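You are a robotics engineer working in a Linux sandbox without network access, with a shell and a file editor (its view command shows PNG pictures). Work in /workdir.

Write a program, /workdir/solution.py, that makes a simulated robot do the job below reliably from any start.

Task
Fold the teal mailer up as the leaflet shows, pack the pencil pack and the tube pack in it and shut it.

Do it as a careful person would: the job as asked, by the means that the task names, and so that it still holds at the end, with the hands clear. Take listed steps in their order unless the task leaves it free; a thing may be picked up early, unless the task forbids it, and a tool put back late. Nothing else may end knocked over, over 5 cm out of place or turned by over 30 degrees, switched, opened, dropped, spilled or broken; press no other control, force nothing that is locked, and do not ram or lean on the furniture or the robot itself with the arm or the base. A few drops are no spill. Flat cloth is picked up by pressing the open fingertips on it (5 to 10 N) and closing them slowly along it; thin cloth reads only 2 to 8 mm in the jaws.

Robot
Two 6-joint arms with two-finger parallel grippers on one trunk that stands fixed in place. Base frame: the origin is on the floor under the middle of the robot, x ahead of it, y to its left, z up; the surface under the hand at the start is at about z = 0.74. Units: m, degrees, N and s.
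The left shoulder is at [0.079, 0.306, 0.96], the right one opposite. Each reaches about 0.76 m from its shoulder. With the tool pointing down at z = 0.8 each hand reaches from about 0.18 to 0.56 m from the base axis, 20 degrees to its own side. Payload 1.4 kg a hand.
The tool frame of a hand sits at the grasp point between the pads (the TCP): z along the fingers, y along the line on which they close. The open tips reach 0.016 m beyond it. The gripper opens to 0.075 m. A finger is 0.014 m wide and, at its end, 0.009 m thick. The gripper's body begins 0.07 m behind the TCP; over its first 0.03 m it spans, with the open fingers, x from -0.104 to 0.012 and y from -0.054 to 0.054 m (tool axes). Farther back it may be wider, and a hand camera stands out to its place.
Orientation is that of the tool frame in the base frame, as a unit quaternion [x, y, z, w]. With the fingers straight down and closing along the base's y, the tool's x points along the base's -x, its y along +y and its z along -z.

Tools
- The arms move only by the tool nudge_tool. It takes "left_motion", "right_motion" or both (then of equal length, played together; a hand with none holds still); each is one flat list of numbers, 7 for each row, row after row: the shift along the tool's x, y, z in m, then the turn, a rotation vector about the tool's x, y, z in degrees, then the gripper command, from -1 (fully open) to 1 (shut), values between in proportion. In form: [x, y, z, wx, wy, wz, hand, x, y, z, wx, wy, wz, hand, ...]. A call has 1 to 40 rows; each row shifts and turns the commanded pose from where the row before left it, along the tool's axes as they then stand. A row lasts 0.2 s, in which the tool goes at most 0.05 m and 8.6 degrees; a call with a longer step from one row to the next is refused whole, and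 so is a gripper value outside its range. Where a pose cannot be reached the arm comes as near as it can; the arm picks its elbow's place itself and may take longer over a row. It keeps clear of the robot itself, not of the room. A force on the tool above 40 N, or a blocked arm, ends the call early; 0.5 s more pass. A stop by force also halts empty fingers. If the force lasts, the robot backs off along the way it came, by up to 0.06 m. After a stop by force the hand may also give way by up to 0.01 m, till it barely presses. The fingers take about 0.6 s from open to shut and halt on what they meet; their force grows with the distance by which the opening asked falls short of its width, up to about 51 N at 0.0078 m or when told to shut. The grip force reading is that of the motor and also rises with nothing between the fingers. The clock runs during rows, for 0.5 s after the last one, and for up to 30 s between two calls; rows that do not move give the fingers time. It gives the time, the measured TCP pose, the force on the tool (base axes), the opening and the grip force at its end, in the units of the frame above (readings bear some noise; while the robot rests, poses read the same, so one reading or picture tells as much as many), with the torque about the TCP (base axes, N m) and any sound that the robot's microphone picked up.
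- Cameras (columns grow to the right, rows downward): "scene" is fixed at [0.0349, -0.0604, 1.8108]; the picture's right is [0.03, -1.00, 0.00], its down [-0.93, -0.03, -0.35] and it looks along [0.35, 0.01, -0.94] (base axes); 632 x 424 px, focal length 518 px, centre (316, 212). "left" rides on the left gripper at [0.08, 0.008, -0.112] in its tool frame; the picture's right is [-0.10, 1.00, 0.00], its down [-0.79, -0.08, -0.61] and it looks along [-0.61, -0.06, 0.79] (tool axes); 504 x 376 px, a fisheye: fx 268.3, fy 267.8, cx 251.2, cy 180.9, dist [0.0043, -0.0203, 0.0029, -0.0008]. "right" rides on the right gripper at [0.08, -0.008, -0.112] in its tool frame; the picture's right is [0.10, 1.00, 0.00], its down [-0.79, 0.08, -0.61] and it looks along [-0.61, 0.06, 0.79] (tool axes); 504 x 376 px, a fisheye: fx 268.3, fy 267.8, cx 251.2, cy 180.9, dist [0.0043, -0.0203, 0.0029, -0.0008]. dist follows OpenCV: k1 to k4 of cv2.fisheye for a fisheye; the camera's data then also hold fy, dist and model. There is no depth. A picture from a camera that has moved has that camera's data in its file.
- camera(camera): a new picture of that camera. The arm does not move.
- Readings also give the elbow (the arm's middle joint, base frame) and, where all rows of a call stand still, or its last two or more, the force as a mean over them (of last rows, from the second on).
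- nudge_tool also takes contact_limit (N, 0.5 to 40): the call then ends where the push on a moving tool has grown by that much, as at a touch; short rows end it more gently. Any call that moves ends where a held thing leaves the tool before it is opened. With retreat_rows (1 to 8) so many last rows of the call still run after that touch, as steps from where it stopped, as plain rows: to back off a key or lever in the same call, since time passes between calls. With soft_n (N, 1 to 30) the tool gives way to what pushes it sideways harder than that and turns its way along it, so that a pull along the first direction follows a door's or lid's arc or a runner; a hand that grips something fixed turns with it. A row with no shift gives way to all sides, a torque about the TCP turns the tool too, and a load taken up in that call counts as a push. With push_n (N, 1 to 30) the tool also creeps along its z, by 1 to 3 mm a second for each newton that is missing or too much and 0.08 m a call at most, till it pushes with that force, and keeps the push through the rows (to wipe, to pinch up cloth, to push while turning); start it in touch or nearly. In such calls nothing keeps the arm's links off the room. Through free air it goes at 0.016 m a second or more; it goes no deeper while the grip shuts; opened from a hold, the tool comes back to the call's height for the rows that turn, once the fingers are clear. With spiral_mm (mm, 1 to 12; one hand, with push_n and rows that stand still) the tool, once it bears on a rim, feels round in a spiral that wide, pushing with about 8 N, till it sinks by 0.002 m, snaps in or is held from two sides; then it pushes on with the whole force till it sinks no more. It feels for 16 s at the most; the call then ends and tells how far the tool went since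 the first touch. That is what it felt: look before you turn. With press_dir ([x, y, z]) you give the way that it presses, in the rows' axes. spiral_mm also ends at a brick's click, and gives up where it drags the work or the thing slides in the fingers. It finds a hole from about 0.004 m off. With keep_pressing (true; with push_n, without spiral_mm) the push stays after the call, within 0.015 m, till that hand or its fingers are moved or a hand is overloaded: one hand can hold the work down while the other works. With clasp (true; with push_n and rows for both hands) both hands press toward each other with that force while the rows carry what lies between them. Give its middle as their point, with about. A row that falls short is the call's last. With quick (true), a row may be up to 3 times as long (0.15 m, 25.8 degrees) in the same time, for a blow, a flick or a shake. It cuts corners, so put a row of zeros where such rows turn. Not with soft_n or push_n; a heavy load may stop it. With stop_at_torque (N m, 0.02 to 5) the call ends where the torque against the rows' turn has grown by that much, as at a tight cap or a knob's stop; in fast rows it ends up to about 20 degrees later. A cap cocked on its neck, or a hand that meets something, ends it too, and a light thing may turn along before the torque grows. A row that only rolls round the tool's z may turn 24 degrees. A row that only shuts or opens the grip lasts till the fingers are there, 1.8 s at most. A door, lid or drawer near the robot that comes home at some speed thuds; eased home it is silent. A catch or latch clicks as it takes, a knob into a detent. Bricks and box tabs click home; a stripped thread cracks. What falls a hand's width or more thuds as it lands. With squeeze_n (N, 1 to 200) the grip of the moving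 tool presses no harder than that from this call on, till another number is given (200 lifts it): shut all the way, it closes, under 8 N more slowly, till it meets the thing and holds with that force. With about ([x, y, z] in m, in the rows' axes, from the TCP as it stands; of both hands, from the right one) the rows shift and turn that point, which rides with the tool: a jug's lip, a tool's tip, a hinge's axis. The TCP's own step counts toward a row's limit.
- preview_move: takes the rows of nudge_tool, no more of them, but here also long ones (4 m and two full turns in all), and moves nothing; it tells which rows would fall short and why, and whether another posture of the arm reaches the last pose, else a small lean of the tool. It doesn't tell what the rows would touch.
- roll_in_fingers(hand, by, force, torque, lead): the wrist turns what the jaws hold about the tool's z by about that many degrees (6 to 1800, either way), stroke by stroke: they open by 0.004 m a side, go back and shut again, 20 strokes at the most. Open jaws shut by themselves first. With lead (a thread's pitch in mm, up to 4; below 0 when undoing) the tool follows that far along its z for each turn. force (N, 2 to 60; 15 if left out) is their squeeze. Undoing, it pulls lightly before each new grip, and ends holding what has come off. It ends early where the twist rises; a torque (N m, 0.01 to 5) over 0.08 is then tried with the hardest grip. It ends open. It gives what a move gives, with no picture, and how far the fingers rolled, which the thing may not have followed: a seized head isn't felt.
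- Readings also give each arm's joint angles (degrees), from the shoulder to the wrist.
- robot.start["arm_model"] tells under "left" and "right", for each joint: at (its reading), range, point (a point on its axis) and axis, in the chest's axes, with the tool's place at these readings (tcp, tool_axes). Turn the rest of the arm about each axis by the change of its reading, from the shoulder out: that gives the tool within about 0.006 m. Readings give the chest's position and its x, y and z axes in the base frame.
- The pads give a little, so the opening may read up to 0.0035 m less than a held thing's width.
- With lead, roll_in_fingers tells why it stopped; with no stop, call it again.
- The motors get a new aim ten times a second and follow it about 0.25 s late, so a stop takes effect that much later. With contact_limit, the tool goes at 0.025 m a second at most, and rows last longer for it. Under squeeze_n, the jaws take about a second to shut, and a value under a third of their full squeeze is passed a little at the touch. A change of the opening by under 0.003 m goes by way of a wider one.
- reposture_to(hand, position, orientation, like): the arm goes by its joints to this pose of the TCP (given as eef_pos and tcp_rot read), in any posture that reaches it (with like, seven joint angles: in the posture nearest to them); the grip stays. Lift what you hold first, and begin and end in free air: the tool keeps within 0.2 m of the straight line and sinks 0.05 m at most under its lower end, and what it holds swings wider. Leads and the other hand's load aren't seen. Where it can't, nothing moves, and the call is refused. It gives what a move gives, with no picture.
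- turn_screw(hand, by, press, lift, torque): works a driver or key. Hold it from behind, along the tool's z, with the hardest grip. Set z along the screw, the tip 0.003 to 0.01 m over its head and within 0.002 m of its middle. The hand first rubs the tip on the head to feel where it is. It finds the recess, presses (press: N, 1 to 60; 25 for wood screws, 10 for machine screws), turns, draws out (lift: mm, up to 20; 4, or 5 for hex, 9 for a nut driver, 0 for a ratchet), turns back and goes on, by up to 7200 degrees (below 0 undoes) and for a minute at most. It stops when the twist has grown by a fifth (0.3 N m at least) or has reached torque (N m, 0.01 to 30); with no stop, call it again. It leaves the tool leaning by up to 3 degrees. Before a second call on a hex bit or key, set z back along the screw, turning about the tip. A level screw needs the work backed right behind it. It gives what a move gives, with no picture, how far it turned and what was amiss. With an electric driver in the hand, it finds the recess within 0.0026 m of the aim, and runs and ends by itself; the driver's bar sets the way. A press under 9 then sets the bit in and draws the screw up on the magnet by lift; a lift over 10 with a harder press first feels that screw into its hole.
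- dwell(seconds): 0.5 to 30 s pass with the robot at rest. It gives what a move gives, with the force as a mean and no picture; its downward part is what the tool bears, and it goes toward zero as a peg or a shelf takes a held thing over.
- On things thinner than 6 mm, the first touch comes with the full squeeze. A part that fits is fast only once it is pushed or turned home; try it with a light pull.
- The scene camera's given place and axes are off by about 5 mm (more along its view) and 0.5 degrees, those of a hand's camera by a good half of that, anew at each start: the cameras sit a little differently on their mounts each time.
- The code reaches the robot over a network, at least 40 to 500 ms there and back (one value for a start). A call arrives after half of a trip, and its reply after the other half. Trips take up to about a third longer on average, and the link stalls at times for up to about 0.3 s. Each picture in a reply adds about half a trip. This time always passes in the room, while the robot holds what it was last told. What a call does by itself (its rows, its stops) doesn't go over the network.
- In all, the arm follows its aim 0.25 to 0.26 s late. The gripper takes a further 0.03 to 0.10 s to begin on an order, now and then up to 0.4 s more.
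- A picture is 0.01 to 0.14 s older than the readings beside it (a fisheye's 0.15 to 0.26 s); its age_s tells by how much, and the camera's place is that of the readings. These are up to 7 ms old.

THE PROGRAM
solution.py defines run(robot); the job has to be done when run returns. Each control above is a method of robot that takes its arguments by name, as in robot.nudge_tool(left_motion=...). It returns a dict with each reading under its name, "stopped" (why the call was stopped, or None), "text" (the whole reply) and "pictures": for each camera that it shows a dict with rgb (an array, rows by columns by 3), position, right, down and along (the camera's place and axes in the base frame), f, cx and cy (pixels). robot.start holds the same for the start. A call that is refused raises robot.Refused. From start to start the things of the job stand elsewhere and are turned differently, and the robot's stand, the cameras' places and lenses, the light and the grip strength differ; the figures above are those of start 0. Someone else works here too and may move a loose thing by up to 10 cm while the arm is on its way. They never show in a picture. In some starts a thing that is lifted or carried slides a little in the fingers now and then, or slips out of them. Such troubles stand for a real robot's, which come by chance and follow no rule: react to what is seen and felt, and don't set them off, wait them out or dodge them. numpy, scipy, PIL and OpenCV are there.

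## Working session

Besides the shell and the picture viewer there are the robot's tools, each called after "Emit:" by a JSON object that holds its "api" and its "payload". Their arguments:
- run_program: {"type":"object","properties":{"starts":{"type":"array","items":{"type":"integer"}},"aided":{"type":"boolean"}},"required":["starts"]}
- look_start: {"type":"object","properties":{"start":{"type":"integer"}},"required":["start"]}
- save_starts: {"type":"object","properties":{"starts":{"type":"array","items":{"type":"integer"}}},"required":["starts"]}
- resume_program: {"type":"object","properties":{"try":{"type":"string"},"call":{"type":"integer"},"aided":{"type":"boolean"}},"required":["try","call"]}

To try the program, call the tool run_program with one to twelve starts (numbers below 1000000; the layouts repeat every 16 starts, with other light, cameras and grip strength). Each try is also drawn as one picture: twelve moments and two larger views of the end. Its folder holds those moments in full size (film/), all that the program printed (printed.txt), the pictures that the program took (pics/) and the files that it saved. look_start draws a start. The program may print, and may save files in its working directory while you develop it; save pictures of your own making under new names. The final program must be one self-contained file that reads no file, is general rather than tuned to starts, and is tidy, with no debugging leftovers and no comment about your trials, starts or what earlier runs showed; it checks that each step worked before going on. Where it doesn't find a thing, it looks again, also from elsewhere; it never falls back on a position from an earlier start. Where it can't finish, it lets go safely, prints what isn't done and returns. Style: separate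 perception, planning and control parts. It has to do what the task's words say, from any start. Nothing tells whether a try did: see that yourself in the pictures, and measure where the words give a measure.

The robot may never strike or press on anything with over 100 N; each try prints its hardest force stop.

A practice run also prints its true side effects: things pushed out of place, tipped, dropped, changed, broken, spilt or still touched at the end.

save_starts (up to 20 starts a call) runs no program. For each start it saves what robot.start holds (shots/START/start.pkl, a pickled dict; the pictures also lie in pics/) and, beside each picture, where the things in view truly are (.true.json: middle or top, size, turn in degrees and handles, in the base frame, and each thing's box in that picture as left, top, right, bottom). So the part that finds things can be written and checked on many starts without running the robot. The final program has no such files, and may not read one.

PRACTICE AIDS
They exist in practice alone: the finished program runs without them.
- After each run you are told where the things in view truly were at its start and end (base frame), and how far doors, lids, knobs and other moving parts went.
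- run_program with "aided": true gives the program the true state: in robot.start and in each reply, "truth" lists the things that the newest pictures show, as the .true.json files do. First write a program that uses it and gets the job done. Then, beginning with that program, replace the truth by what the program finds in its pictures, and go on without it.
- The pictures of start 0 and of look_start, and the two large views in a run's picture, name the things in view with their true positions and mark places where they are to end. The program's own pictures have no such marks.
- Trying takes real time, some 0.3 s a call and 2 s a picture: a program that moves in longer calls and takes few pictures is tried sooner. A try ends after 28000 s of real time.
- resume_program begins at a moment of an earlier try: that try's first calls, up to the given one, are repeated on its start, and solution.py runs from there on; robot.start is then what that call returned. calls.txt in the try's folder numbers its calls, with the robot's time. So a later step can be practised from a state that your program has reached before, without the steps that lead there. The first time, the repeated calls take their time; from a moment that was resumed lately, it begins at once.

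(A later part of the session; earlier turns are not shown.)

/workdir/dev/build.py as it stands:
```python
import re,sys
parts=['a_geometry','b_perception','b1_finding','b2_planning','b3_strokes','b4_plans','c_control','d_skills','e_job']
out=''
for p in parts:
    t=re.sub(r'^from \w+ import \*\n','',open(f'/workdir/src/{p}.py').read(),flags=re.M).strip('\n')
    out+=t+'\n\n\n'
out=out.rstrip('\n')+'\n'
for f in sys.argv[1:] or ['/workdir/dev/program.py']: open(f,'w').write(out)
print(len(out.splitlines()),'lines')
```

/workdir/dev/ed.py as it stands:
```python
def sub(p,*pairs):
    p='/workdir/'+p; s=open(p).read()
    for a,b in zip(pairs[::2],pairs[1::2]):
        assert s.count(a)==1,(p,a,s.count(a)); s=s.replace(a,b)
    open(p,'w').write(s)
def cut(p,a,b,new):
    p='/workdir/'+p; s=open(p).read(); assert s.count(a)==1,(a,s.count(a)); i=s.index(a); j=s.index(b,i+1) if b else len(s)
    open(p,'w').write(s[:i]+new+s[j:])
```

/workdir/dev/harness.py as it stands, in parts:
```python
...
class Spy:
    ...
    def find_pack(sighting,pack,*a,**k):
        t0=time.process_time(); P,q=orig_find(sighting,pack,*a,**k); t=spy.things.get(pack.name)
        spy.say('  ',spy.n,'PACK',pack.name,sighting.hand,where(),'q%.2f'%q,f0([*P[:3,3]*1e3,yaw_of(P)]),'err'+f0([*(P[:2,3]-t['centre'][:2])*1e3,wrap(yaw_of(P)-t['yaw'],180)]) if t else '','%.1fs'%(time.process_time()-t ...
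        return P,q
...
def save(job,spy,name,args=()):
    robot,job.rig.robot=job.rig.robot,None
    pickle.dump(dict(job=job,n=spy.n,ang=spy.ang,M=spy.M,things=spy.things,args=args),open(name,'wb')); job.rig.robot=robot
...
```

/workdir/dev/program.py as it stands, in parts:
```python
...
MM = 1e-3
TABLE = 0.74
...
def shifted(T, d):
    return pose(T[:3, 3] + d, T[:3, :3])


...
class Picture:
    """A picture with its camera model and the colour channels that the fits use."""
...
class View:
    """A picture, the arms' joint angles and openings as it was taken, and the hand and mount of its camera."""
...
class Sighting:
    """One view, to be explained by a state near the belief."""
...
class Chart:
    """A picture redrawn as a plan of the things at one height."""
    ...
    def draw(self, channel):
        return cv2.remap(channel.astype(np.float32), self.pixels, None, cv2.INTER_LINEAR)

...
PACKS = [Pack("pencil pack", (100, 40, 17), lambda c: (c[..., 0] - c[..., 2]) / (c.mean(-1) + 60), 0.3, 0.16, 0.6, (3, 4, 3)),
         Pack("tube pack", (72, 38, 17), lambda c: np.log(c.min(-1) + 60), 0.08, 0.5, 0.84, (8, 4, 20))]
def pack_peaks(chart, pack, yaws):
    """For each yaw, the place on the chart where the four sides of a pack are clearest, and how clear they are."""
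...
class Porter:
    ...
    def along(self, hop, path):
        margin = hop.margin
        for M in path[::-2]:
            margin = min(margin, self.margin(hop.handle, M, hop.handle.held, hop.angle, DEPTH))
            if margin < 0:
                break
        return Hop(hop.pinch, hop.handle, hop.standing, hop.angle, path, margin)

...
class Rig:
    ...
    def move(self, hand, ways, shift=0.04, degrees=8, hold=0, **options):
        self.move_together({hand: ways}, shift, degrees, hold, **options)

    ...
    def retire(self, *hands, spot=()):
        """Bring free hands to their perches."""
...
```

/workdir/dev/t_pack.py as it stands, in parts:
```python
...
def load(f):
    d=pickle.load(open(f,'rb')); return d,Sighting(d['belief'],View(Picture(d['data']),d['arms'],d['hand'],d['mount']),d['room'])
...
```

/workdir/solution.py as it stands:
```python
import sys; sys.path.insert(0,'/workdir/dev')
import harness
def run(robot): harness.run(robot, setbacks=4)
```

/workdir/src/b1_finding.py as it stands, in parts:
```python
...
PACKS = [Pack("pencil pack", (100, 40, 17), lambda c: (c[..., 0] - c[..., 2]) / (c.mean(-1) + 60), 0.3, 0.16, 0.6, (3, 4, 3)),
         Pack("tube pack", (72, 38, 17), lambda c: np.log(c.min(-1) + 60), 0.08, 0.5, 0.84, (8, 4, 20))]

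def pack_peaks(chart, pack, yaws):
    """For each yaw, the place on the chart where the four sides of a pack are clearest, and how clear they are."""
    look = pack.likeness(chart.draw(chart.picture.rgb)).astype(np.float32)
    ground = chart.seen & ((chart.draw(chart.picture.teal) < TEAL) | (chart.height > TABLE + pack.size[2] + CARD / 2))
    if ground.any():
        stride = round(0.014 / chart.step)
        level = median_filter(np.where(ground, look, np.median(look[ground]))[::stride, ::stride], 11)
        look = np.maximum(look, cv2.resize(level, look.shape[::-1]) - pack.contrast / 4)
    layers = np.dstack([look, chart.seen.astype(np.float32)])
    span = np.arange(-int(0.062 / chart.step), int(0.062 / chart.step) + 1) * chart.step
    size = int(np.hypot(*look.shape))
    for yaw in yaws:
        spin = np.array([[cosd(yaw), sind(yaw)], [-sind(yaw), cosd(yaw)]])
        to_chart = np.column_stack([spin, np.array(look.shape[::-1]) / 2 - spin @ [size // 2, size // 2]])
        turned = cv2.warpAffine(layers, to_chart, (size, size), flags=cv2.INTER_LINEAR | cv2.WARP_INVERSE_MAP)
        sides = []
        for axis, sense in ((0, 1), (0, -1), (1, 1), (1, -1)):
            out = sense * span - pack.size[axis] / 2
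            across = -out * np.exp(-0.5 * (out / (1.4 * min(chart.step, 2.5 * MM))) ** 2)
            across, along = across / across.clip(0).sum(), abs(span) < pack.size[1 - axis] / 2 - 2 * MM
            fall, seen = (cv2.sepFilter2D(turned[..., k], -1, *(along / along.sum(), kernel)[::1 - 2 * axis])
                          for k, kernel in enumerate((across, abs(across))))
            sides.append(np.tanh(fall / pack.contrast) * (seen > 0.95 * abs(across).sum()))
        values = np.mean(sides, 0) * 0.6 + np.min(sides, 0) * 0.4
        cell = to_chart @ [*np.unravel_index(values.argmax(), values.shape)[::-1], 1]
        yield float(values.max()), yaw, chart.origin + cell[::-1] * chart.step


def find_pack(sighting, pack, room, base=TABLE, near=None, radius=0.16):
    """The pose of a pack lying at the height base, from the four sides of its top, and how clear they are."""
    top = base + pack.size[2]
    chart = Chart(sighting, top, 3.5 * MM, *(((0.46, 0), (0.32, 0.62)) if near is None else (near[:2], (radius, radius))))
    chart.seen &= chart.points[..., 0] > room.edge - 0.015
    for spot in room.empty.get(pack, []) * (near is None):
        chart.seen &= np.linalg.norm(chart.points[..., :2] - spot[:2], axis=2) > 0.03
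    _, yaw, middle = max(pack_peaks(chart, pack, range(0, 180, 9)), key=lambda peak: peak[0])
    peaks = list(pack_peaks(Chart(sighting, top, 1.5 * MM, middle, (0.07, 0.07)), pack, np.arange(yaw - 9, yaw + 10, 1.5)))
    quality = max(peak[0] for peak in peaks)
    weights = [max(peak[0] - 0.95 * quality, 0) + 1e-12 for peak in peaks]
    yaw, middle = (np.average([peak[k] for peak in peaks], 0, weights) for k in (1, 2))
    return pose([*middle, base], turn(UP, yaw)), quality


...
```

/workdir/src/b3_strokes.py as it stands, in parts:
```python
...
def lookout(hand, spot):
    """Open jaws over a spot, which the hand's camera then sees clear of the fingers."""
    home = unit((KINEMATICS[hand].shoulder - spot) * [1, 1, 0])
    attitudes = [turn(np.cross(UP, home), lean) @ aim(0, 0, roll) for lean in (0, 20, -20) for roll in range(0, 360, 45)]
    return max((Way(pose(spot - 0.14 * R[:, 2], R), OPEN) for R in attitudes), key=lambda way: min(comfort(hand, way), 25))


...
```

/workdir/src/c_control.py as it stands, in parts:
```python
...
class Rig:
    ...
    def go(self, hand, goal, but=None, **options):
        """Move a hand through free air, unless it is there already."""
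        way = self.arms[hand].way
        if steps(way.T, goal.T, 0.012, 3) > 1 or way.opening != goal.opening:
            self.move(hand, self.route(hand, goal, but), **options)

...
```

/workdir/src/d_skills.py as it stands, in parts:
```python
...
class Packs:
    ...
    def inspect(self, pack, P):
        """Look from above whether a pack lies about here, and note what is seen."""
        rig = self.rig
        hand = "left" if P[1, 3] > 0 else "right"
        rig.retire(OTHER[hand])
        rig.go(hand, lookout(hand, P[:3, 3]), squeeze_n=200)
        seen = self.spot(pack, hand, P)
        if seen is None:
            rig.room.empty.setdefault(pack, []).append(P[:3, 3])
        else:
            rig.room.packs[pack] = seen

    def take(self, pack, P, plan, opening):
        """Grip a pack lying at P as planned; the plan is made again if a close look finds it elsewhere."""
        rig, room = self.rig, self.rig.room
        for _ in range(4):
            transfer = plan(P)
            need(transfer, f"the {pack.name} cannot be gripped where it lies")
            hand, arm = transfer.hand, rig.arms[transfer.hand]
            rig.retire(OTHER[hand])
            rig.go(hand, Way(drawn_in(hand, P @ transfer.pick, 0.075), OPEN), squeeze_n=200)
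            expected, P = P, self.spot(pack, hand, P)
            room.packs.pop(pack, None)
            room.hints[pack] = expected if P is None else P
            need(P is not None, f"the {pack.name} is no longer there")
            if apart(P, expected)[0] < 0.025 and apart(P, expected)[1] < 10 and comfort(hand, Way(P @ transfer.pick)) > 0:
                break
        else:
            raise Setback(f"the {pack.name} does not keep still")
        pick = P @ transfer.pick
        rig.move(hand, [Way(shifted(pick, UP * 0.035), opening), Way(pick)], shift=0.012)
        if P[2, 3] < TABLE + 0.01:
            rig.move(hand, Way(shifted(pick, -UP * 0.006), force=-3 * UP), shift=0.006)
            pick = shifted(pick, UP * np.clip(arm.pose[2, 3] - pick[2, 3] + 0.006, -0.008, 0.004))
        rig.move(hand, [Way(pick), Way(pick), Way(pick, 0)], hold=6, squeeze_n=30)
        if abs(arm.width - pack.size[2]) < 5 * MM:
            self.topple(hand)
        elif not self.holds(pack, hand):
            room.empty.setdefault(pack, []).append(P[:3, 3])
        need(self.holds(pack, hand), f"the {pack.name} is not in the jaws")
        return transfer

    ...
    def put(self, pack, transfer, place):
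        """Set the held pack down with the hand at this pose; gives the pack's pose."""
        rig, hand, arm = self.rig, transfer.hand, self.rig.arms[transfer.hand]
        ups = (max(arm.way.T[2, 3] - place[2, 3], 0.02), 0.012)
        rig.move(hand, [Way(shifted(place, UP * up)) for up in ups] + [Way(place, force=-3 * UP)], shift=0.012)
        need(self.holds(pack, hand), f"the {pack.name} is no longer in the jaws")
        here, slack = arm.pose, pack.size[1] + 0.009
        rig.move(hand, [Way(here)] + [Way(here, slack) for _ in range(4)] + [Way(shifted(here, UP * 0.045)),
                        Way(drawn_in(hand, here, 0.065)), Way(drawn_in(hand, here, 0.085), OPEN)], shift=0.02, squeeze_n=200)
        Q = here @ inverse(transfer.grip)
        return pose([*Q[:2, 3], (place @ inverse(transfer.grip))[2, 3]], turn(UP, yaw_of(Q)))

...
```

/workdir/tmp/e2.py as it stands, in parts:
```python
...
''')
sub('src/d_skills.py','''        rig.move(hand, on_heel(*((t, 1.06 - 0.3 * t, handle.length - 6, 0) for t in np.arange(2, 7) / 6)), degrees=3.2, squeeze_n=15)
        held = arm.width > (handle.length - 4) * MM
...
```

View /workdir/tmp/a.png

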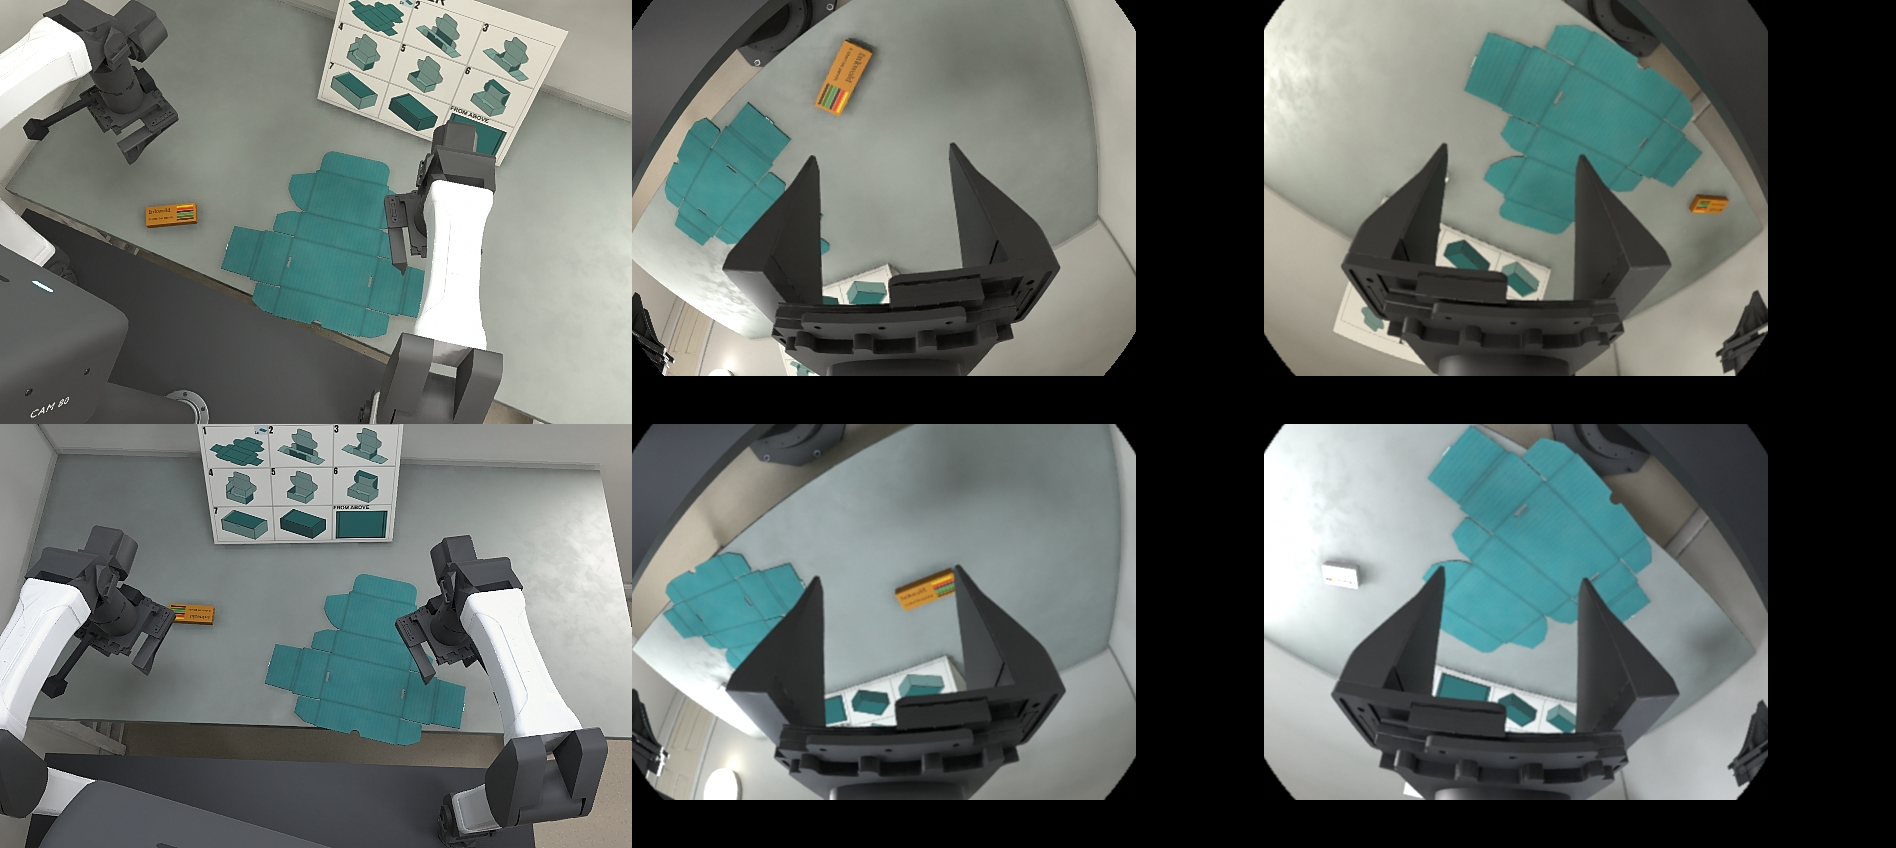

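```bash
cd /workdir; python - <<'E'
import json,glob
for s in range(16):
    f=glob.glob(f'shots/{s}/pics/*scene.true.json')
    things={}
    for f in glob.glob(f'shots/{s}/pics/*.true.json'):
        d=json.load(open(f)); d=d if isinstance(d,list) else d.get('things',d)
        for t in d: things[t['name']]=t
    print(s,[(k[:6],[round(x*1e3) for x in (v.get('centre') or v.get('top') or [0,0])[:2]]) for k,v in things.items() if 'mailer ' not in k])
E
python - <<'E'
import sys,pickle
sys.path.insert(0,'/workdir/dev')
from harness import *
from t_pack import load
d,s=load('/workdir/runs/081_start0/views/004.pkl')
d2,_=load('/workdir/runs/081_start0/views/007.pkl')
s=Sighting(d2['belief'],View(Picture(d['data']),d['arms'],d['hand'],d['mount']),d2['room'])
p=PACKS[1]; room=d2['room']
print(find_pack(s,p,room)); print(find_pack(s,p,room,near=np.array([.56,-.45,.74])))
c=Chart(s,TABLE+.017,3.5*MM,(0.46,0),(.32,.62)); 
for v,y,m in pack_peaks(c,p,range(0,180,9)): print(round(v,2),y,m.round(3))
im=c.draw(c.picture.rgb)*(0.5+0.5*c.seen[...,None]); Image.fromarray(cv2.resize(im.astype(np.uint8),None,fx=3,fy=3)).save('/workdir/tmp/a.png')
E
```

```text
0 [('teal m', [343, -154]), ('pencil', [491, 234]), ('tube p', [560, -453])]
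1 [('teal m', [432, 87]), ('pencil', [622, 324]), ('tube p', [609, -161])]
2 [('teal m', [414, -2]), ('pencil', [414, 299]), ('tube p', [459, -219])]
3 [('teal m', [352, -3]), ('pencil', [392, 351]), ('tube p', [495, -210])]
4 [('teal m', [532, -37]), ('pencil', [551, 300]), ('tube p', [566, -289])]
5 [('teal m', [521, -236]), ('pencil', [375, 171]), ('tube p', [605, -475])]
6 [('teal m', [419, -23]), ('pencil', [596, 212]), ('tube p', [580, -294])]
7 [('teal m', [317, 66]), ('pencil', [396, 304]), ('tube p', [466, -244])]
8 [('teal m', [302, -113]), ('pencil', [283, 226]), ('tube p', [562, -282])]
9 [('teal m', [497, 101]), ('pencil', [546, 373]), ('tube p', [508, -160])]
10 [('teal m', [434, 147]), ('pencil', [550, 419]), ('tube p', [585, -52])]
11 [('teal m', [420, -96]), ('pencil', [562, 269]), ('tube p', [618, -369])]
12 [('teal m', [364, -69]), ('pencil', [457, 299]), ('tube p', [619, -341])]
13 [('teal m', [470, -169]), ('pencil', [485, 175]), ('tube p', [610, -422])]
14 [('teal m', [467, -59]), ('pencil', [339, 201]), ('tube p', [526, -356])]
15 [('teal m', [437, -29]), ('pencil', [243, 261]), ('tube p', [362, -258])]
(array([[ 0.8088298 , -0.58804282,  0.        ,  0.35927891],
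       [ 0.58804282,  0.8088298 ,  0.        ,  0.62140417],
       [ 0.        ,  0.        ,  1.        ,  0.74      ],
       [ 0.        ,  0.        ,  0.        ,  1.        ]]), 0.506572425365448)
(array([[-0.29747327, -0.95473015,  0.        ,  0.55890324],
       [ 0.95473015, -0.29747327,  0.        , -0.45668488],
       [ 0.        ,  0.        ,  1.        ,  0.74      ],
       [ 0.        ,  0.        ,  0.        ,  1.        ]]), 0.6741522550582886)
0.31 0 [ 0.733 -0.594]
0.3 9 [ 0.171 -0.119]
0.34 18 [0.184 0.003]
0.49 27 [0.393 0.588]
0.61 36 [0.39  0.586]
0.52 45 [0.388 0.583]
0.45 54 [ 0.743 -0.58 ]
0.33 63 [ 0.184 -0.102]
0.34 72 [ 0.188 -0.102]
0.37 81 [ 0.554 -0.457]
0.44 90 [ 0.555 -0.457]
0.54 99 [ 0.558 -0.458]
0.58 108 [ 0.557 -0.457]
0.52 117 [ 0.561 -0.458]
0.42 126 [ 0.563 -0.456]
0.51 135 [0.364 0.583]
0.58 144 [0.37  0.586]
0.42 153 [0.343 0.588]
0.3 162 [0.342 0.588]
0.31 171 [ 0.735 -0.592]
```

View /workdir/tmp/a.png

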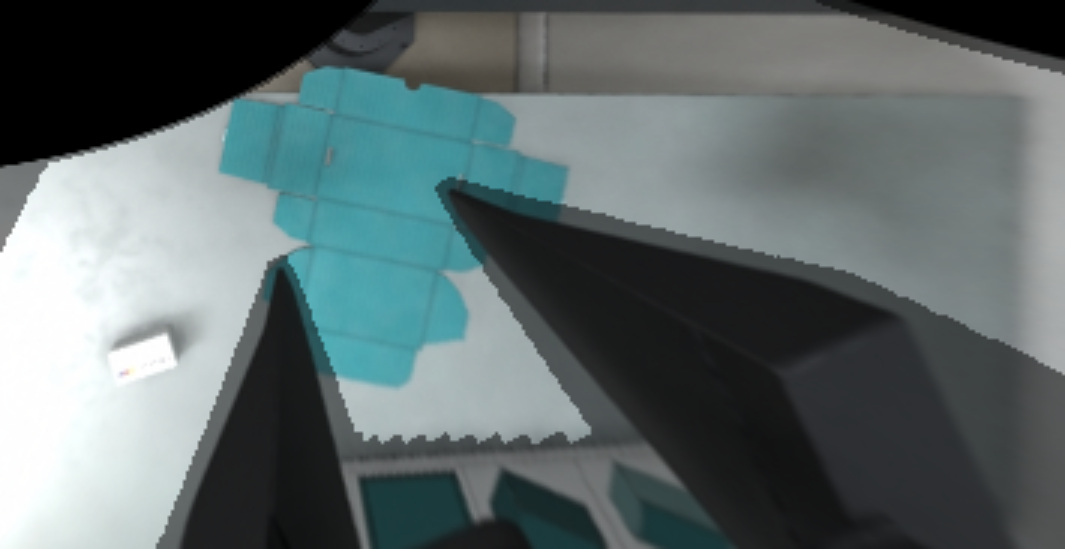

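```bash
cd /workdir; cp -r src old/src_081; time python dev/t_pack.py '081_start*' 2>&1 | tail -16
python - <<'E'
import sys; sys.path.insert(0,'dev')
from ed import *
sub('src/b1_finding.py','''            across, along = across / across.clip(0).sum(), abs(span) < pack.size[1 - axis] / 2 - 2 * MM
            fall, seen = (cv2.sepFilter2D(turned[..., k], -1, *(along / along.sum(), kernel)[::1 - 2 * axis])
                          for k, kernel in enumerate((across, abs(across))))
            sides.append(np.tanh(fall / pack.contrast) * (seen > 0.95 * abs(across).sum()))
        values = np.mean(sides, 0) * 0.6 + np.min(sides, 0) * 0.4
''','''            across, along = across / across.clip(0).sum(), abs(span) < pack.size[1 - axis] / 2 - 2 * MM

            def summed(layer, along, across):
                return cv2.sepFilter2D(turned[..., layer], -1, *(along / along.sum(), across)[::1 - 2 * axis])

            seen = summed(1, along, abs(across)) > 0.95 * abs(across).sum()
            sides += [np.tanh(summed(0, along & half, across) / pack.contrast) * seen for half in (span <= 0, span >= 0)]
        values = np.mean(sides, 0) * 0.7 + np.min(sides, 0) * 0.3
''')
E
python dev/build.py; time python dev/t_pack.py '081_start*' 2>&1 | tail -16
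```

```text
pencil pack 165 good q: [10  9 10 13  5  5 37 15] bad q: [53  5  2  0  0  0  0  1]
    081_start14/views/010.pkl left q0.94 e58 a2
    081_start3/views/004.pkl right q0.42 e42 a1
    081_start3/views/125.pkl right q0.41 e46 a1
    081_start6/views/113.pkl right q0.40 e25 a23
    081_start10/views/246.pkl left q0.38 e18 a21
tube pack 165 good q: [ 0  0  0  1  3  2  5 42] bad q: [ 3 13 62 26  8  0  0  0]
    081_start2/views/002.pkl None q0.68 e528 a28
    081_start2/views/265.pkl left q0.65 e59 a69
    081_start4/views/270.pkl right q0.65 e46 a9
    081_start4/views/002.pkl None q0.63 e562 a34
    081_start10/views/271.pkl right q0.62 e17 a22
2484 lines
Still running in the background as job /tmp/bash_jobs.1000/a2a0d4773ad7 (pid 4073).
real	4m28.989s
user	8m41.391s
sys	0m3.475s
```

```bash
cd /workdir; for s in 10 13; do grep -n -B7 -A3 "SETBACK take" runs/081_start$s/log.txt | cut -c1-330; echo; done
```

```text
249-231 stands:4<side_wall t612/1490 [379 -9 -94]  |L[-82 -0 116] e[-1 -0 1] r[0 0 0] F[1 -0 -0] w0.0 g36 
250-   232 CHOOSE left stands:5<side_wall [61, -80] n126 s0.88 a0.99 dM[-2 -11 2]
251-STEP 5 put the pencil pack in call 232 t612 wall 1497 [379 -9 -94] back=86 be+=89* be-=89 front=90 fe+=89* fe-=89 in+=90 in-=91 lid=-40 out+=90* out-=90 top+=90 top-=88 tuck=13 pen[550 419 748 118 0] tub[400 -360 748 -180 0]
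252-233 take:8<stow t623/1507 [379 -9 -94]  |L[-438 157 89] e[-1 2 2] r[1 0 -0] F[-0 3 -0] w75.1 g0 
253-   234 PACK pencil pack left spot:5<take q0.92 [538 431 742 119] err[-12 12 1] 0.5s
254-235 take:18<stow t626/1513 [379 -9 -94]  pen[538 352 748 111 0] tub[400 -360 748 -180 0] |L[-444 152 12] e[-1 -1 0] r[0 -0 -0] F[-0 1 0] w69.4 g0 
255-236 take:20<stow t627/1514 [379 -9 -94]  |L[-442 149 5] e[1 -4 -2] r[-1 -0 -0] F[-0 0 1] w69.4 g0 {'stopped': 'stopped in row 1 (left hand): the force on the tool passed its limit at 40 N (the readings are from after the stop); the commanded pose is now the measured one', 'stopped in row 1 (left hand)': 'the force on the too
256:SETBACK take:20<stow stopped in row 1 (left hand): the force on the tool passed its limit at 40 N (the readings are from after the stop); the commanded pose is now the measured one
257-237 let_go:6<withdraw t629/1517 [379 -9 -94]  |L[-453 144 94] e[0 1 0] r[0 -0 0] F[1 2 -2] w75.1 g0 
258-238 retire:5<withdraw t633/1521 [379 -9 -94]  |L[-392 -83 236] e[-0 1 1] r[-0 -0 0] F[-1 1 -0] w75.1 g0 
259-239 _anchor:6<retire t634/1522 [379 -9 -94]  

15-STEP 1 stand the front wall call 4 t4 wall 109 [470 -169 135]  pen[485 175 748 -83 0] tub[610 -422 748 -37 0]
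16-   HOP pinch ('front', 'right', 1, -60, 0) hold ('front', 'right', -1, -30, -20) True 88 to [384 -100 -175] goal [384 -100 -175] margin 16 0.7s
17-5 retire:5<take t36/140 [470 -169 135]  |R[-40 279 233] e[-2 0 -0] r[-0 -0 -0] F[2 1 -2] w75.0 g0 
18-6 take:8<set_aside t39/143 [470 -169 135]  |L[233 -252 83] e[0 0 2] r[-0 0 -0] F[1 1 -1] w75.0 g0 
19-   7 PACK pencil pack left spot:5<take q0.92 [492 176 742 97] err[7 1 0] 0.5s
20-8 take:18<set_aside t42/152 [470 -169 135]  |L[229 -256 10] e[0 -0 1] r[-0 -0 -0] F[-0 1 -0] w70.0 g0 
21-9 take:20<set_aside t43/154 [470 -169 135]  |L[230 -254 5] e[1 2 2] r[0 -0 -0] F[2 1 1] w70.0 g0 {'stopped': 'stopped in row 1 (left hand): the force on the tool passed its limit at 40 N (the readings are from after the stop); the commanded pose is now the measured one', 'stopped in row 1 (left hand)': 'the force on the tool 
22:SETBACK take:20<set_aside stopped in row 1 (left hand): the force on the tool passed its limit at 40 N (the readings are from after the stop); the commanded pose is now the measured one
23-10 let_go:6<withdraw t45/158 [470 -169 135]  |L[231 -255 92] e[2 -1 -2] r[0 0 0] F[-0 0 -1] w75.1 g0 
24-11 retire:5<withdraw t49/163 [470 -169 135]  |L[516 -272 236] e[1 -2 1] r[-0 0 0] F[-1 -1 1] w75.1 g0 
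25-12 _anchor:6<retire t50/164 [470 -169 135]  
--
296-   274 PACK pencil pack left spot:5<stow q0.90 [376 1 742 91] err[5 -3 -1] 0.4s
297-STEP 6 put the tube pack in call 274 t676 wall 1577 [370 9 -88] back=87 be+=89* be-=89 front=91 fe+=89* fe-=89 in+=90 in-=92 lid=-41 out+=90 out-=90 top+=90 top-=88 tuck=10* pen[5 1 11 -0 0]in tub[610 -422 748 -37 0]
298-275 retire:5<take t681/1583 [370 9 -88]  |L[-385 -70 233] e[-1 -1 1] r[0 0 -0] F[0 1 0] w74.7 g0 
299-276 take:8<stow t684/1587 [370 9 -88]  |R[429 234 88] e[-2 -1 1] r[-0 0 1] F[-1 -2 0] w74.7 g0 
300-   277 PACK tube pack right spot:5<take q0.99 [611 -427 742 143] err[1 -5 0] 0.5s
301-278 take:18<stow t686/1593 [370 9 -88]  |R[437 234 16] e[0 -1 1] r[-0 0 0] F[0 0 1] w70.8 g0 
302-279 take:20<stow t687/1594 [370 9 -88]  |R[436 232 10] e[-1 -3 1] r[-1 0 0] F[-1 -2 3] w70.7 g0 {'stopped': 'stopped in row 1 (right hand): the force on the tool passed its limit at 40 N (the readings are from after the stop); the commanded pose is now the measured one', 'stopped in row 1 (right hand)': 'the force on the too
303:SETBACK take:20<stow stopped in row 1 (right hand): the force on the tool passed its limit at 40 N (the readings are from after the stop); the commanded pose is now the measured one
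304-280 let_go:6<withdraw t690/1597 [370 9 -88]  |R[407 197 81] e[-1 1 -3] r[-0 0 0] F[0 3 -1] w74.7 g0 
305-281 _anchor:6<retire t691/1597 [370 9 -88]  
306-282 retire:5<withdraw t694/1601 [370 9 -88]  |R[397 -77 237] e[2 -0 1] r[0 -0 -0] F[-0 1 -0] w74.7 g0 
```

```bash
cd /workdir; tail -14 /tmp/bash_jobs.1000/a2a0d4773ad7/stdout; grep -h "take:20" runs/081_start*/log.txt | sed 's/pen\[[^]]*\]\(in\)\? tub\[[^]]*\]\(in\)\?//' | cut -c1-150; grep -h "force on the tool passed" runs/081_start*/log.txt | grep -o "'[a-z ]*': [0-9][^,]*\|'hardest[^,]*" | head; cat runs/081_start13/printed.txt | tail -5; ls runs/081_start13
```

```text
    081_start10/views/271.pkl right q0.62 e17 a22
2484 lines
pencil pack 165 good q: [13 11 12 11  4  6 36 15] bad q: [51  2  3  0  0  0  0  1]
    081_start14/views/010.pkl left q0.94 e58 a2
    081_start3/views/004.pkl right q0.46 e41 a0
    081_start3/views/125.pkl right q0.46 e45 a1
    081_start2/views/004.pkl right q0.44 e31 a1
    081_start0/views/011.pkl left q0.31 e16 a27
tube pack 165 good q: [ 0  1  2  2  2  3  6 40] bad q: [15 70 15  8  1  0  0  0]
    081_start6/views/238.pkl right q0.62 e8 a28
    081_start8/views/002.pkl None q0.59 e337 a63
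    081_start3/views/252.pkl right q0.58 e15 a24
    081_start4/views/270.pkl right q0.57 e31 a2
    081_start2/views/003.pkl left q0.56 e430 a8
23 take:20<set_aside t108/334 [343 -154 -101]  |L[-405 71 6] e[3 -1 4] r[-0 -1 0] F[-0 -4 6] w69.7 g0 
277 take:20<stow t769/1792 [367 9 -88]  |L[-354 47 1] e[-1 -4 -2] r[-1 -0 0] F[0 -1 7] w70.2 g0 
289 take:20<stow t803/1844 [367 9 -88]  |R[470 174 2] e[-1 -5 -4] r[-1 1 0] F[-1 -0 4] w70.0 g0 
12 take:20<set_aside t46/174 [434 147 -73]  |R[215 96 12] e[0 -1 5] r[-0 0 -0] F[2 -0 7] w69.8 g0 
236 take:20<stow t627/1514 [379 -9 -94]  |L[-442 149 5] e[1 -4 -2] r[-1 -0 -0] F[-0 0 1] w69.4 g0 {'stopped': 'stopped in row 1 (left hand): the force
SETBACK take:20<stow stopped in row 1 (left hand): the force on the tool passed its limit at 40 N (the readings are from after the stop); the commande
252 take:20<stow t662/1574 [379 -9 -94]  |L[-371 135 3] e[2 -5 -3] r[-1 -0 0] F[1 -4 7] w69.7 g0 
264 take:20<stow t694/1626 [379 -9 -94]  |R[348 48 -2] e[-2 -3 -3] r[-0 -0 0] F[-0 -0 5] w70.2 g0 
9 take:20<set_aside t43/154 [470 -169 135]  |L[230 -254 5] e[1 2 2] r[0 -0 -0] F[2 1 1] w70.0 g0 {'stopped': 'stopped in row 1 (left hand): the force 
SETBACK take:20<set_aside stopped in row 1 (left hand): the force on the tool passed its limit at 40 N (the readings are from after the stop); the com
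23 take:20<set_aside t72/227 [470 -169 135]  |L[233 -257 4] e[0 1 1] r[0 -0 0] F[1 1 8] w69.8 g0 
267 take:20<stow t657/1542 [370 9 -88]  |L[-349 48 -2] e[-0 -4 -3] r[-1 0 -0] F[0 -0 6] w69.9 g0 
279 take:20<stow t687/1594 [370 9 -88]  |R[436 232 10] e[-1 -3 1] r[-1 0 0] F[-1 -2 3] w70.7 g0 {'stopped': 'stopped in row 1 (right hand): the force 
SETBACK take:20<stow stopped in row 1 (right hand): the force on the tool passed its limit at 40 N (the readings are from after the stop); the command
293 take:20<stow t716/1641 [370 9 -88]  |R[436 233 9] e[-2 -3 0] r[-1 0 0] F[-0 -3 9] w70.5 g0 
12 take:20<set_aside t65/229 [467 -59 139]  |L[267 -116 19] e[1 -0 16] r[0 -1 -0] F[-0 2 18] w69.9 g0 
25 take:20<set_aside t107/322 [467 -59 139]  |L[319 -126 3] e[0 2 0] r[0 -0 -0] F[0 1 10] w69.7 g0 
248 take:20<stow t675/1640 [376 13 -87]  |L[-345 46 -1] e[0 -3 -2] r[-1 -0 -1] F[-0 -0 7] w69.9 g0 
260 take:20<stow t704/1689 [373 14 -87]  |R[373 126 -0] e[-1 -7 -6] r[-1 0 -0] F[-1 -2 3] w69.9 g0 
9 take:20<set_aside t39/165 [414 -2 67]  |L[274 116 12] e[-0 0 11] r[0 0 0] F[-1 5 13] w69.8 g0 
22 take:20<set_aside t79/242 [414 -2 67]  |L[269 69 -3] e[-3 3 -4] r[1 0 0] F[1 0 7] w70.0 g0 
32 take:20<set_aside t104/271 [414 -2 67]  |R[-177 -121 3] e[2 3 1] r[0 -0 0] F[-0 -0 7] w69.9 g0 
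49 take:20<set_aside t146/329 [414 -2 67]  |R[-178 -118 3] e[2 1 1] r[0 -0 0] F[-1 2 7] w70.0 g0 
267 take:20<stow t734/1646 [371 -6 -91]  |L[-426 112 -1] e[-0 -3 -5] r[-1 -0 0] F[1 0 5] w70.0 g0 
279 take:20<stow t765/1697 [372 -6 -91]  |R[309 65 -2] e[-0 -2 -2] r[-0 0 0] F[-0 -1 6] w70.0 g0 
9 take:20<set_aside t43/229 [352 -3 -92]  |R[202 151 1] e[1 -1 -1] r[-0 0 -0] F[0 -3 5] w69.7 g0 
233 take:20<stow t626/1495 [385 9 -90]  |L[-341 -6 -2] e[1 -8 -3] r[-2 -0 -0] F[-0 -1 9] w69.6 g0 
245 take:20<stow t659/1551 [383 9 -90]  |R[419 112 2] e[-2 -1 -3] r[-0 0 0] F[0 -0 5] w70.7 g0 
251 take:20<stow t729/1707 [371 -18 -91]  |L[-317 177 2] e[1 -4 -3] r[-1 -0 0] F[1 -3 6] w70.1 g0 
263 take:20<stow t762/1763 [372 -18 -91]  |R[275 186 1] e[2 -5 -3] r[-1 -0 0] F[-1 -2 8] w69.8 g0 
9 take:20<set_aside t36/153 [521 -236 157]  |L[292 -314 1] e[4 2 -1] r[0 -1 -0] F[1 0 6] w70.1 g0 
210 take:20<stow t528/1293 [366 8 -89]  |L[-350 47 -3] e[-0 -6 -4] r[-1 -0 -0] F[-1 -0 6] w69.5 g0 
222 take:20<set_aside t560/1347 [366 8 -89]  |R[489 230 14] e[0 -2 4] r[-0 -0 -0] F[-0 -1 5] w69.9 g0 
231 take:20<stow t580/1372 [366 8 -89]  |R[317 52 0] e[-1 -1 -4] r[-0 -0 0] F[-0 -0 5] w69.8 g0 
9 take:20<set_aside t43/233 [419 -23 -88]  |L[-221 181 9] e[3 -2 7] r[-0 -0 -0] F[0 1 7] w69.7 g0 
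19 take:20<set_aside t65/272 [419 -23 -88]  |R[269 162 11] e[-0 -0 6] r[-0 0 -0] F[-0 0 9] w69.6 g0 
219 take:20<stow t571/1430 [374 12 -90]  |L[-353 29 -0] e[0 -5 -2] r[-1 -0 0] F[0 -1 6] w70.2 g0 
231 take:20<stow t601/1480 [373 12 -90]  |R[467 30 2] e[-0 -1 -2] r[-0 0 -0] F[-1 0 5] w70.0 g0 
call 87 route:3<route [500 -155 136] front=39 pen[419 356 748 -1 0] tub[610 -422 748 -37 0]
Setback while trying to stand the front wall: the right hand cannot reach [ 0.535 -0.064  0.827]
call 279 take:20<stow [370 9 -88] back=87* be+=89 be-=89 front=91* fe+=89* fe-=89 in+=90 in-=92 lid=-41* out+=90 out-=90 top+=90 top-=88 tuck=10* pen[5 1 11 -0 0]in tub[610 -422 748 -37 0]
Setback while trying to put the tube pack in: stopped in row 1 (right hand): the force on the tool passed its limit at 40 N (the readings are from after the stop); the commanded pose is now the measured one
END 0@0 1@4 2@123 3@159 4@217 5@262 6@274 7@300 n 355 t890 wall2027 [392 40 -80] back=91* be+=90* be-=90 front=89 fe+=89 fe-=89 in+=90 in-=92 lid=91 out+=90 out-=90 top+=89 top-=87 tuck=88* wing+=96* wing-=103 pen[5 0 11 -0 0]in tub[10 -5 28 -0 0]in
calls.txt
film
film.png
log.txt
pics
printed.txt
s004_take.pkl
s019_take.pkl
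s029_hop.pkl
s029_pinch.pkl
s031_tip_up.pkl
s043_tip_up.pkl
s055_tip_up.pkl
s065_tip_up.pkl
s077_tip_up.pkl
s087_clamp.pkl
s094_clamp.pkl
s094_hop.pkl
s102_clamp.pkl
s102_hop.pkl
s112_clamp.pkl
s112_crease_front.pkl
s123_crease_back.pkl
s123_pinch.pkl
s125_tip_up.pkl
s140_clamp.pkl
s160_clamp.pkl
s160_hop.pkl
s168_hold_front.pkl
s172_pin.pkl
s173_turn_ears.pkl
s187_stand_back_wall.pkl
s193_roll_wall.pkl
s209_press_ridge.pkl
s218_hold_wall.pkl
s222_pin.pkl
s223_turn_ears.pkl
s237_roll_wall.pkl
s255_press_ridge.pkl
s262_take.pkl
s274_take.pkl
s289_take.pkl
s301_hold_front.pkl
s305_pin.pkl
s306_stand.pkl
s313_turn_wing.pkl
s321_turn_wing.pkl
s329_lower.pkl
s339_press_down.pkl
s345_square.pkl
solution.py
step0.pkl
step1.pkl
step2.pkl
step3.pkl
step4.pkl
step5.pkl
step6.pkl
step7.pkl
views
```

```bash
cd /workdir; python - <<'E'
import sys; sys.path.insert(0,'dev')
from ed import *
sub('src/d_skills.py','''        rig.move(hand, [Way(shifted(pick, UP * 0.035), opening), Way(pick)], shift=0.012)
        if P[2, 3] < TABLE + 0.01:
            rig.move(hand, Way(shifted(pick, -UP * 0.006), force=-3 * UP), shift=0.006)
''','''        rig.move(hand, [Way(shifted(pick, UP * up), opening) for up in (0.035, 0.008)], shift=0.012)
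        if P[2, 3] < TABLE + 0.01:
            rig.move(hand, Way(shifted(pick, -UP * 0.006), force=-3 * UP), shift=0.002)
''','''        rig.move(hand, [Way(shifted(place, UP * up)) for up in ups] + [Way(place, force=-3 * UP)], shift=0.012)
''','''        rig.move(hand, [Way(shifted(place, UP * up)) for up in ups], shift=0.012)
        rig.move(hand, Way(place, force=-3 * UP), shift=0.003)
''','''        hand = "left" if P[1, 3] > 0 else "right"
        rig.retire(OTHER[hand])
        rig.go(hand, lookout(hand, P[:3, 3]), squeeze_n=200)
''','''        hand = "left" if P[1, 3] > 0 else "right"
        rig.retire(OTHER[hand])
        rig.go(hand, lookout(hand, np.clip(P[:3, 3], (0.28, -0.46, 0), (min(rig.room.foot - 0.07, 0.6), 0.46, 1))), squeeze_n=200)
''')
sub('src/b1_finding.py','''    chart = Chart(sighting, top, 3.5 * MM, *(((0.46, 0), (0.32, 0.62)) if near is None else (near[:2], (radius, radius))))
''','''    chart = Chart(sighting, top, 3.5 * MM, *(((0.45, 0), (0.3, 0.61)) if near is None else (near[:2], (radius, radius))))
''','0.08, 0.5, 0.84,','0.08, 0.45, 0.8,')
E
grep -n -B6 -A12 "SETBACK" runs/081_start4/log.txt | cut -c1-300; echo; grep -n -B22 -A14 "SETBACK route" runs/081_start13/log.txt | cut -c1-220
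```

```text
35-23 approach:7<clamp t108/297 [538 -40 61]  |L[-1 283 14] e[-1 3 -1] r[1 0 0] F[1 -0 2] w35.9 g0 
36-   24 LOOK left approach:8<clamp good n113 s0.80 a0.96 loc[-0 2 -1] dM[0 -2 -0]   3.3s
37-25 clamp:10<hop t114/315 [538 -40 61]  |L[-0 250 4] e[-0 -0 -1] r[0 -0 -0] F[-0 0 1] w35.9 g0 
38-26 clamp:11<hop t118/319 [542 -43 61] lid=2 tuck=58 |L[-1 218 36] e[-1 -6 5] r[-2 0 -0] F[-1 1 0] w1.9 g29 
39-27 carry:2<hop t119/321 [480 -72 61] tuck=55 |L[-20 229 41] e[1 -10 8] r[-2 0 1] F[0 -2 -2] w1.9 g29 
40-28 bend:2<release t120/322 [477 -72 61]  |L[-0 217 39] e[-0 -8 9] r[-1 0 1] F[2 -0 2] w1.9 g29 {'left hand out of reach, approached as far as the arm can': "row 1 (row 1: the arm would meet the robot's body; short by 0.01 m and 1.0 degrees)"}
41:SETBACK bend:2<release the left hand fell short: row 1 (row 1: the arm would meet the robot's body; short by 0.01 m and 1.0 degrees)
42-29 let_go:6<withdraw t121/323 [477 -72 61]  |L[-0 218 38] e[0 -36 -81] r[0 0 0] F[1 -1 2] w1.9 g29 {'left hand out of reach, approached as far as the arm can': "row 1 (row 1: the arm would meet the robot's body; short by 0.005 m and 1.0 degrees)"}
43-30 let_go:6<withdraw t124/325 [483 -76 61] tuck=32 |L[-1 259 112] e[-0 6 -5] r[2 -0 -1] F[-0 -1 -1] w25.6 g0 
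44-31 retire:5<withdraw t129/329 [483 -76 61]  |L[318 380 234] e[1 -1 -0] r[2 -0 -1] F[0 -0 -0] w74.5 g0 
45-32 _anchor:6<retire t130/330 [483 -76 61]  
46-33 retire:5<survey t132/332 [483 -76 61]  |L[212 321 233] e[-1 0 -1] r[1 1 -0] F[0 -1 1] w74.5 g0 |R[-252 48 232] e[2 -1 -2] r[1 -0 0] F[0 -0 0] w74.8 g0 
47-   34 LOOK left survey:4 good n114 s0.94 a1.00 loc[-0 0 -0] dM[1 -5 -1]   4.1s
48-   35 LOOK right survey:4 good n135 s0.96 a0.99 loc[-0 0 1] dM[1 -6 -0]   3.7s
49-   HOP pinch ('tuck', 'right', -1, 35, -20) hold ('tuck', 'left', 1, -35, 0) True 88 to [470 -75 61] goal [360 100 -5] margin 10 9.7s
50-36 retire:5<bring t153/388 [483 -76 61]  |L[317 394 232] e[-0 1 -1] r[1 1 0] F[-0 0 0] w74.5 g0 
51-37 approach:7<pinch t158/394 [483 -76 61]  |R[35 185 21] e[0 2 -1] r[0 -0 -0] F[1 0 0] w74.8 g0 
52-   38 LOOK right approach:8<pinch good n82 s0.88 a1.00 loc[1 -2 -2] dM[3 -3 -0]   2.9s
53-39 tip_up:4<pinch t162/407 [483 -76 61]  |R[35 183 11] e[0 0 1] r[0 0 -0] F[-3 0 0] w74.8 g0 

80-66 tip_up:4<pinch t162/381 [482 -164 135]  |R[60 -33 12] e[0 -0 2] r[0 -0 -0] F[-1 3 1] w74.5 g0 
81-67 tip_up:6<pinch t164/383 [482 -164 135]  |R[60 -33 11] e[0 -0 8] r[-0 -0 -0] F[3 5 7] w74.3 g0 
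82-68 tip_up:8<pinch t165/384 [482 -164 135]  |R[63 -33 7] e[3 -1 6] r[-0 -1 -1] F[2 10 24] w73.5 g0 
83-69 tip_up:18<pinch t168/386 [485 -162 134]  |R[63 -38 5] e[3 -6 4] r[-2 -1 -1] F[1 4 22] w54.6 g1 
84-70 tip_up:19<pinch t169/388 [485 -161 134] front=44 |R[64 -38 2] e[4 7 4] r[1 -0 -1] F[1 -5 21] w46.0 g2 
85-71 tip_up:20<pinch t174/397 [495 -156 136] front=35 |R[62 -54 11] e[2 -12 15] r[-3 1 1] F[-0 0 -0] w44.6 g0 {'stopped': 'stopped in row 15 (right hand): the arm was blocked (hand on something outside); the commanded p
86-72 tip_up:23<pinch t175/399 [498 -156 135]  |R[59 -64 17] e[-1 -10 12] r[-2 0 0] F[2 1 3] w74.4 g0 
87-73 tip_up:24<pinch t177/402 [497 -157 136]  |R[62 -48 67] e[2 5 -7] r[2 -1 -0] F[1 3 0] w74.6 g0 
88-74 approach:5<pinch t178/403 [497 -157 136]  |R[63 -24 52] e[3 8 -8] r[2 -1 -0] F[-0 3 0] w74.6 g0 
89-75 _anchor:6<approach t179/404 [497 -157 136]  
90-76 approach:7<pinch t180/406 [496 -158 136]  |R[62 -34 24] e[2 -2 2] r[-0 -0 -0] F[-1 -2 1] w74.6 g0 
91-   77 LOOK right approach:8<pinch good n77 s0.87 a0.96 loc[-3 -2 -0] dM[6 3 -0]   3.4s
92-78 tip_up:4<pinch t185/423 [496 -158 136]  |R[61 -33 11] e[1 -1 1] r[0 -0 0] F[2 2 0] w74.6 g0 
93-79 tip_up:6<pinch t187/426 [496 -158 136]  |R[61 -34 11] e[1 -2 8] r[-0 -0 0] F[-0 -1 7] w74.6 g0 
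94-80 tip_up:8<pinch t188/429 [496 -158 136]  |R[64 -35 7] e[4 -0 6] r[-0 -1 0] F[2 9 22] w73.8 g0 
95-81 tip_up:18<pinch t191/433 [500 -154 135] front=33 |R[64 -41 5] e[4 -7 4] r[-2 -1 0] F[0 1 23] w53.6 g3 
96-82 tip_up:19<pinch t192/434 [500 -154 135] front=46 |R[63 -40 2] e[3 9 3] r[2 0 -0] F[0 -5 20] w43.9 g1 
97-83 tip_up:20<pinch t196/440 [500 -154 135] front=79 |R[63 -45 2] e[3 -0 5] r[0 0 0] F[2 -1 13] w43.3 g0 
98-84 tip_up:23<pinch t197/441 [500 -154 135] front=39 |R[62 -56 13] e[2 -12 16] r[-3 0 1] F[2 1 14] w74.0 g0 
99-85 tip_up:24<pinch t200/443 [500 -155 136]  |R[62 -45 66] e[2 -1 0] r[0 -0 0] F[0 4 -0] w75.0 g0 
100-86 approach:7<pinch t202/444 [500 -155 136]  |R[62 -34 22] e[2 -1 0] r[-0 -0 -0] F[-0 -1 1] w75.0 g0 
101-   87 LOOK right approach:8<pinch good n87 s0.91 a0.95 loc[-2 -1 -1] dM[4 0 -1]   3.2s
102:SETBACK route:3<route the right hand cannot reach [ 0.535 -0.064  0.827]
103-88 let_go:6<withdraw t207/459 [500 -155 136]  |R[64 -76 69] e[-0 -1 -4] r[-0 -0 -0] F[0 -2 1] w75.0 g0 
104-89 _anchor:6<retire t208/461 [500 -155 136]  
105-90 retire:5<withdraw t212/465 [500 -155 136]  |R[-27 309 234] e[0 1 1] r[-0 0 0] F[0 -0 1] w75.0 g0 
106-91 retire:5<survey t214/468 [500 -155 136]  |L[436 -160 233] e[-1 1 -2] r[1 0 -0] F[0 1 -1] w74.5 g0 |R[59 222 234] e[2 -0 1] r[-1 -0 -0] F[-1 -0 -1] w75.0 g0 
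107-   92 LOOK left survey:4 good n54 s0.92 a0.98 loc[-0 0 0] dM[-1 1 -1]   2.6s
108-   93 LOOK right survey:4 good n135 s0.96 a0.99 loc[0 -0 -1] dM[1 2 -1]   3.2s
109-   HOP pinch None hold ('front', 'right', 1, -60, 20) True 88 to [470 -150 135] goal [384 -100 -175] margin 17 2.9s
110-94 retire:5<bring t225/493 [500 -155 136]  |L[527 -243 234] e[-0 -1 -1] r[0 -0 0] F[1 0 -0] w74.5 g0 
111-95 approach:7<clamp t230/499 [500 -155 136]  |R[63 -89 73] e[3 -0 0] r[-0 -0 0] F[-1 2 0] w39.7 g0 
112-   96 LOOK right approach:8<clamp good n92 s0.86 a0.97 loc[-0 -1 -2] dM[2 1 -1]  ['back'] 5.8s
113-97 clamp:10<hop t237/513 [500 -155 136]  |R[62 -88 23] e[2 1 1] r[0 -0 0] F[0 -1 0] w39.7 g0 
114-98 clamp:11<hop t241/521 [506 -161 138]tilt2 back=2 front=83 |R[53 -52 47] e[-7 0 5] r[1 3 1] F[-1 -2 1] w2.7 g12 
115-99 carry:2<hop t242/523 [478 -159 137]tilt2  |R[53 -51 48] e[-7 2 5] r[0 2 1] F[-0 -4 0] w2.9 g13 
116-100 bend:2<release t242/526 [476 -157 136]tilt1 front=79 |R[56 -55 44] e[-4 2 3] r[1 2 0] F[-1 3 1] w2.8 g12 
```

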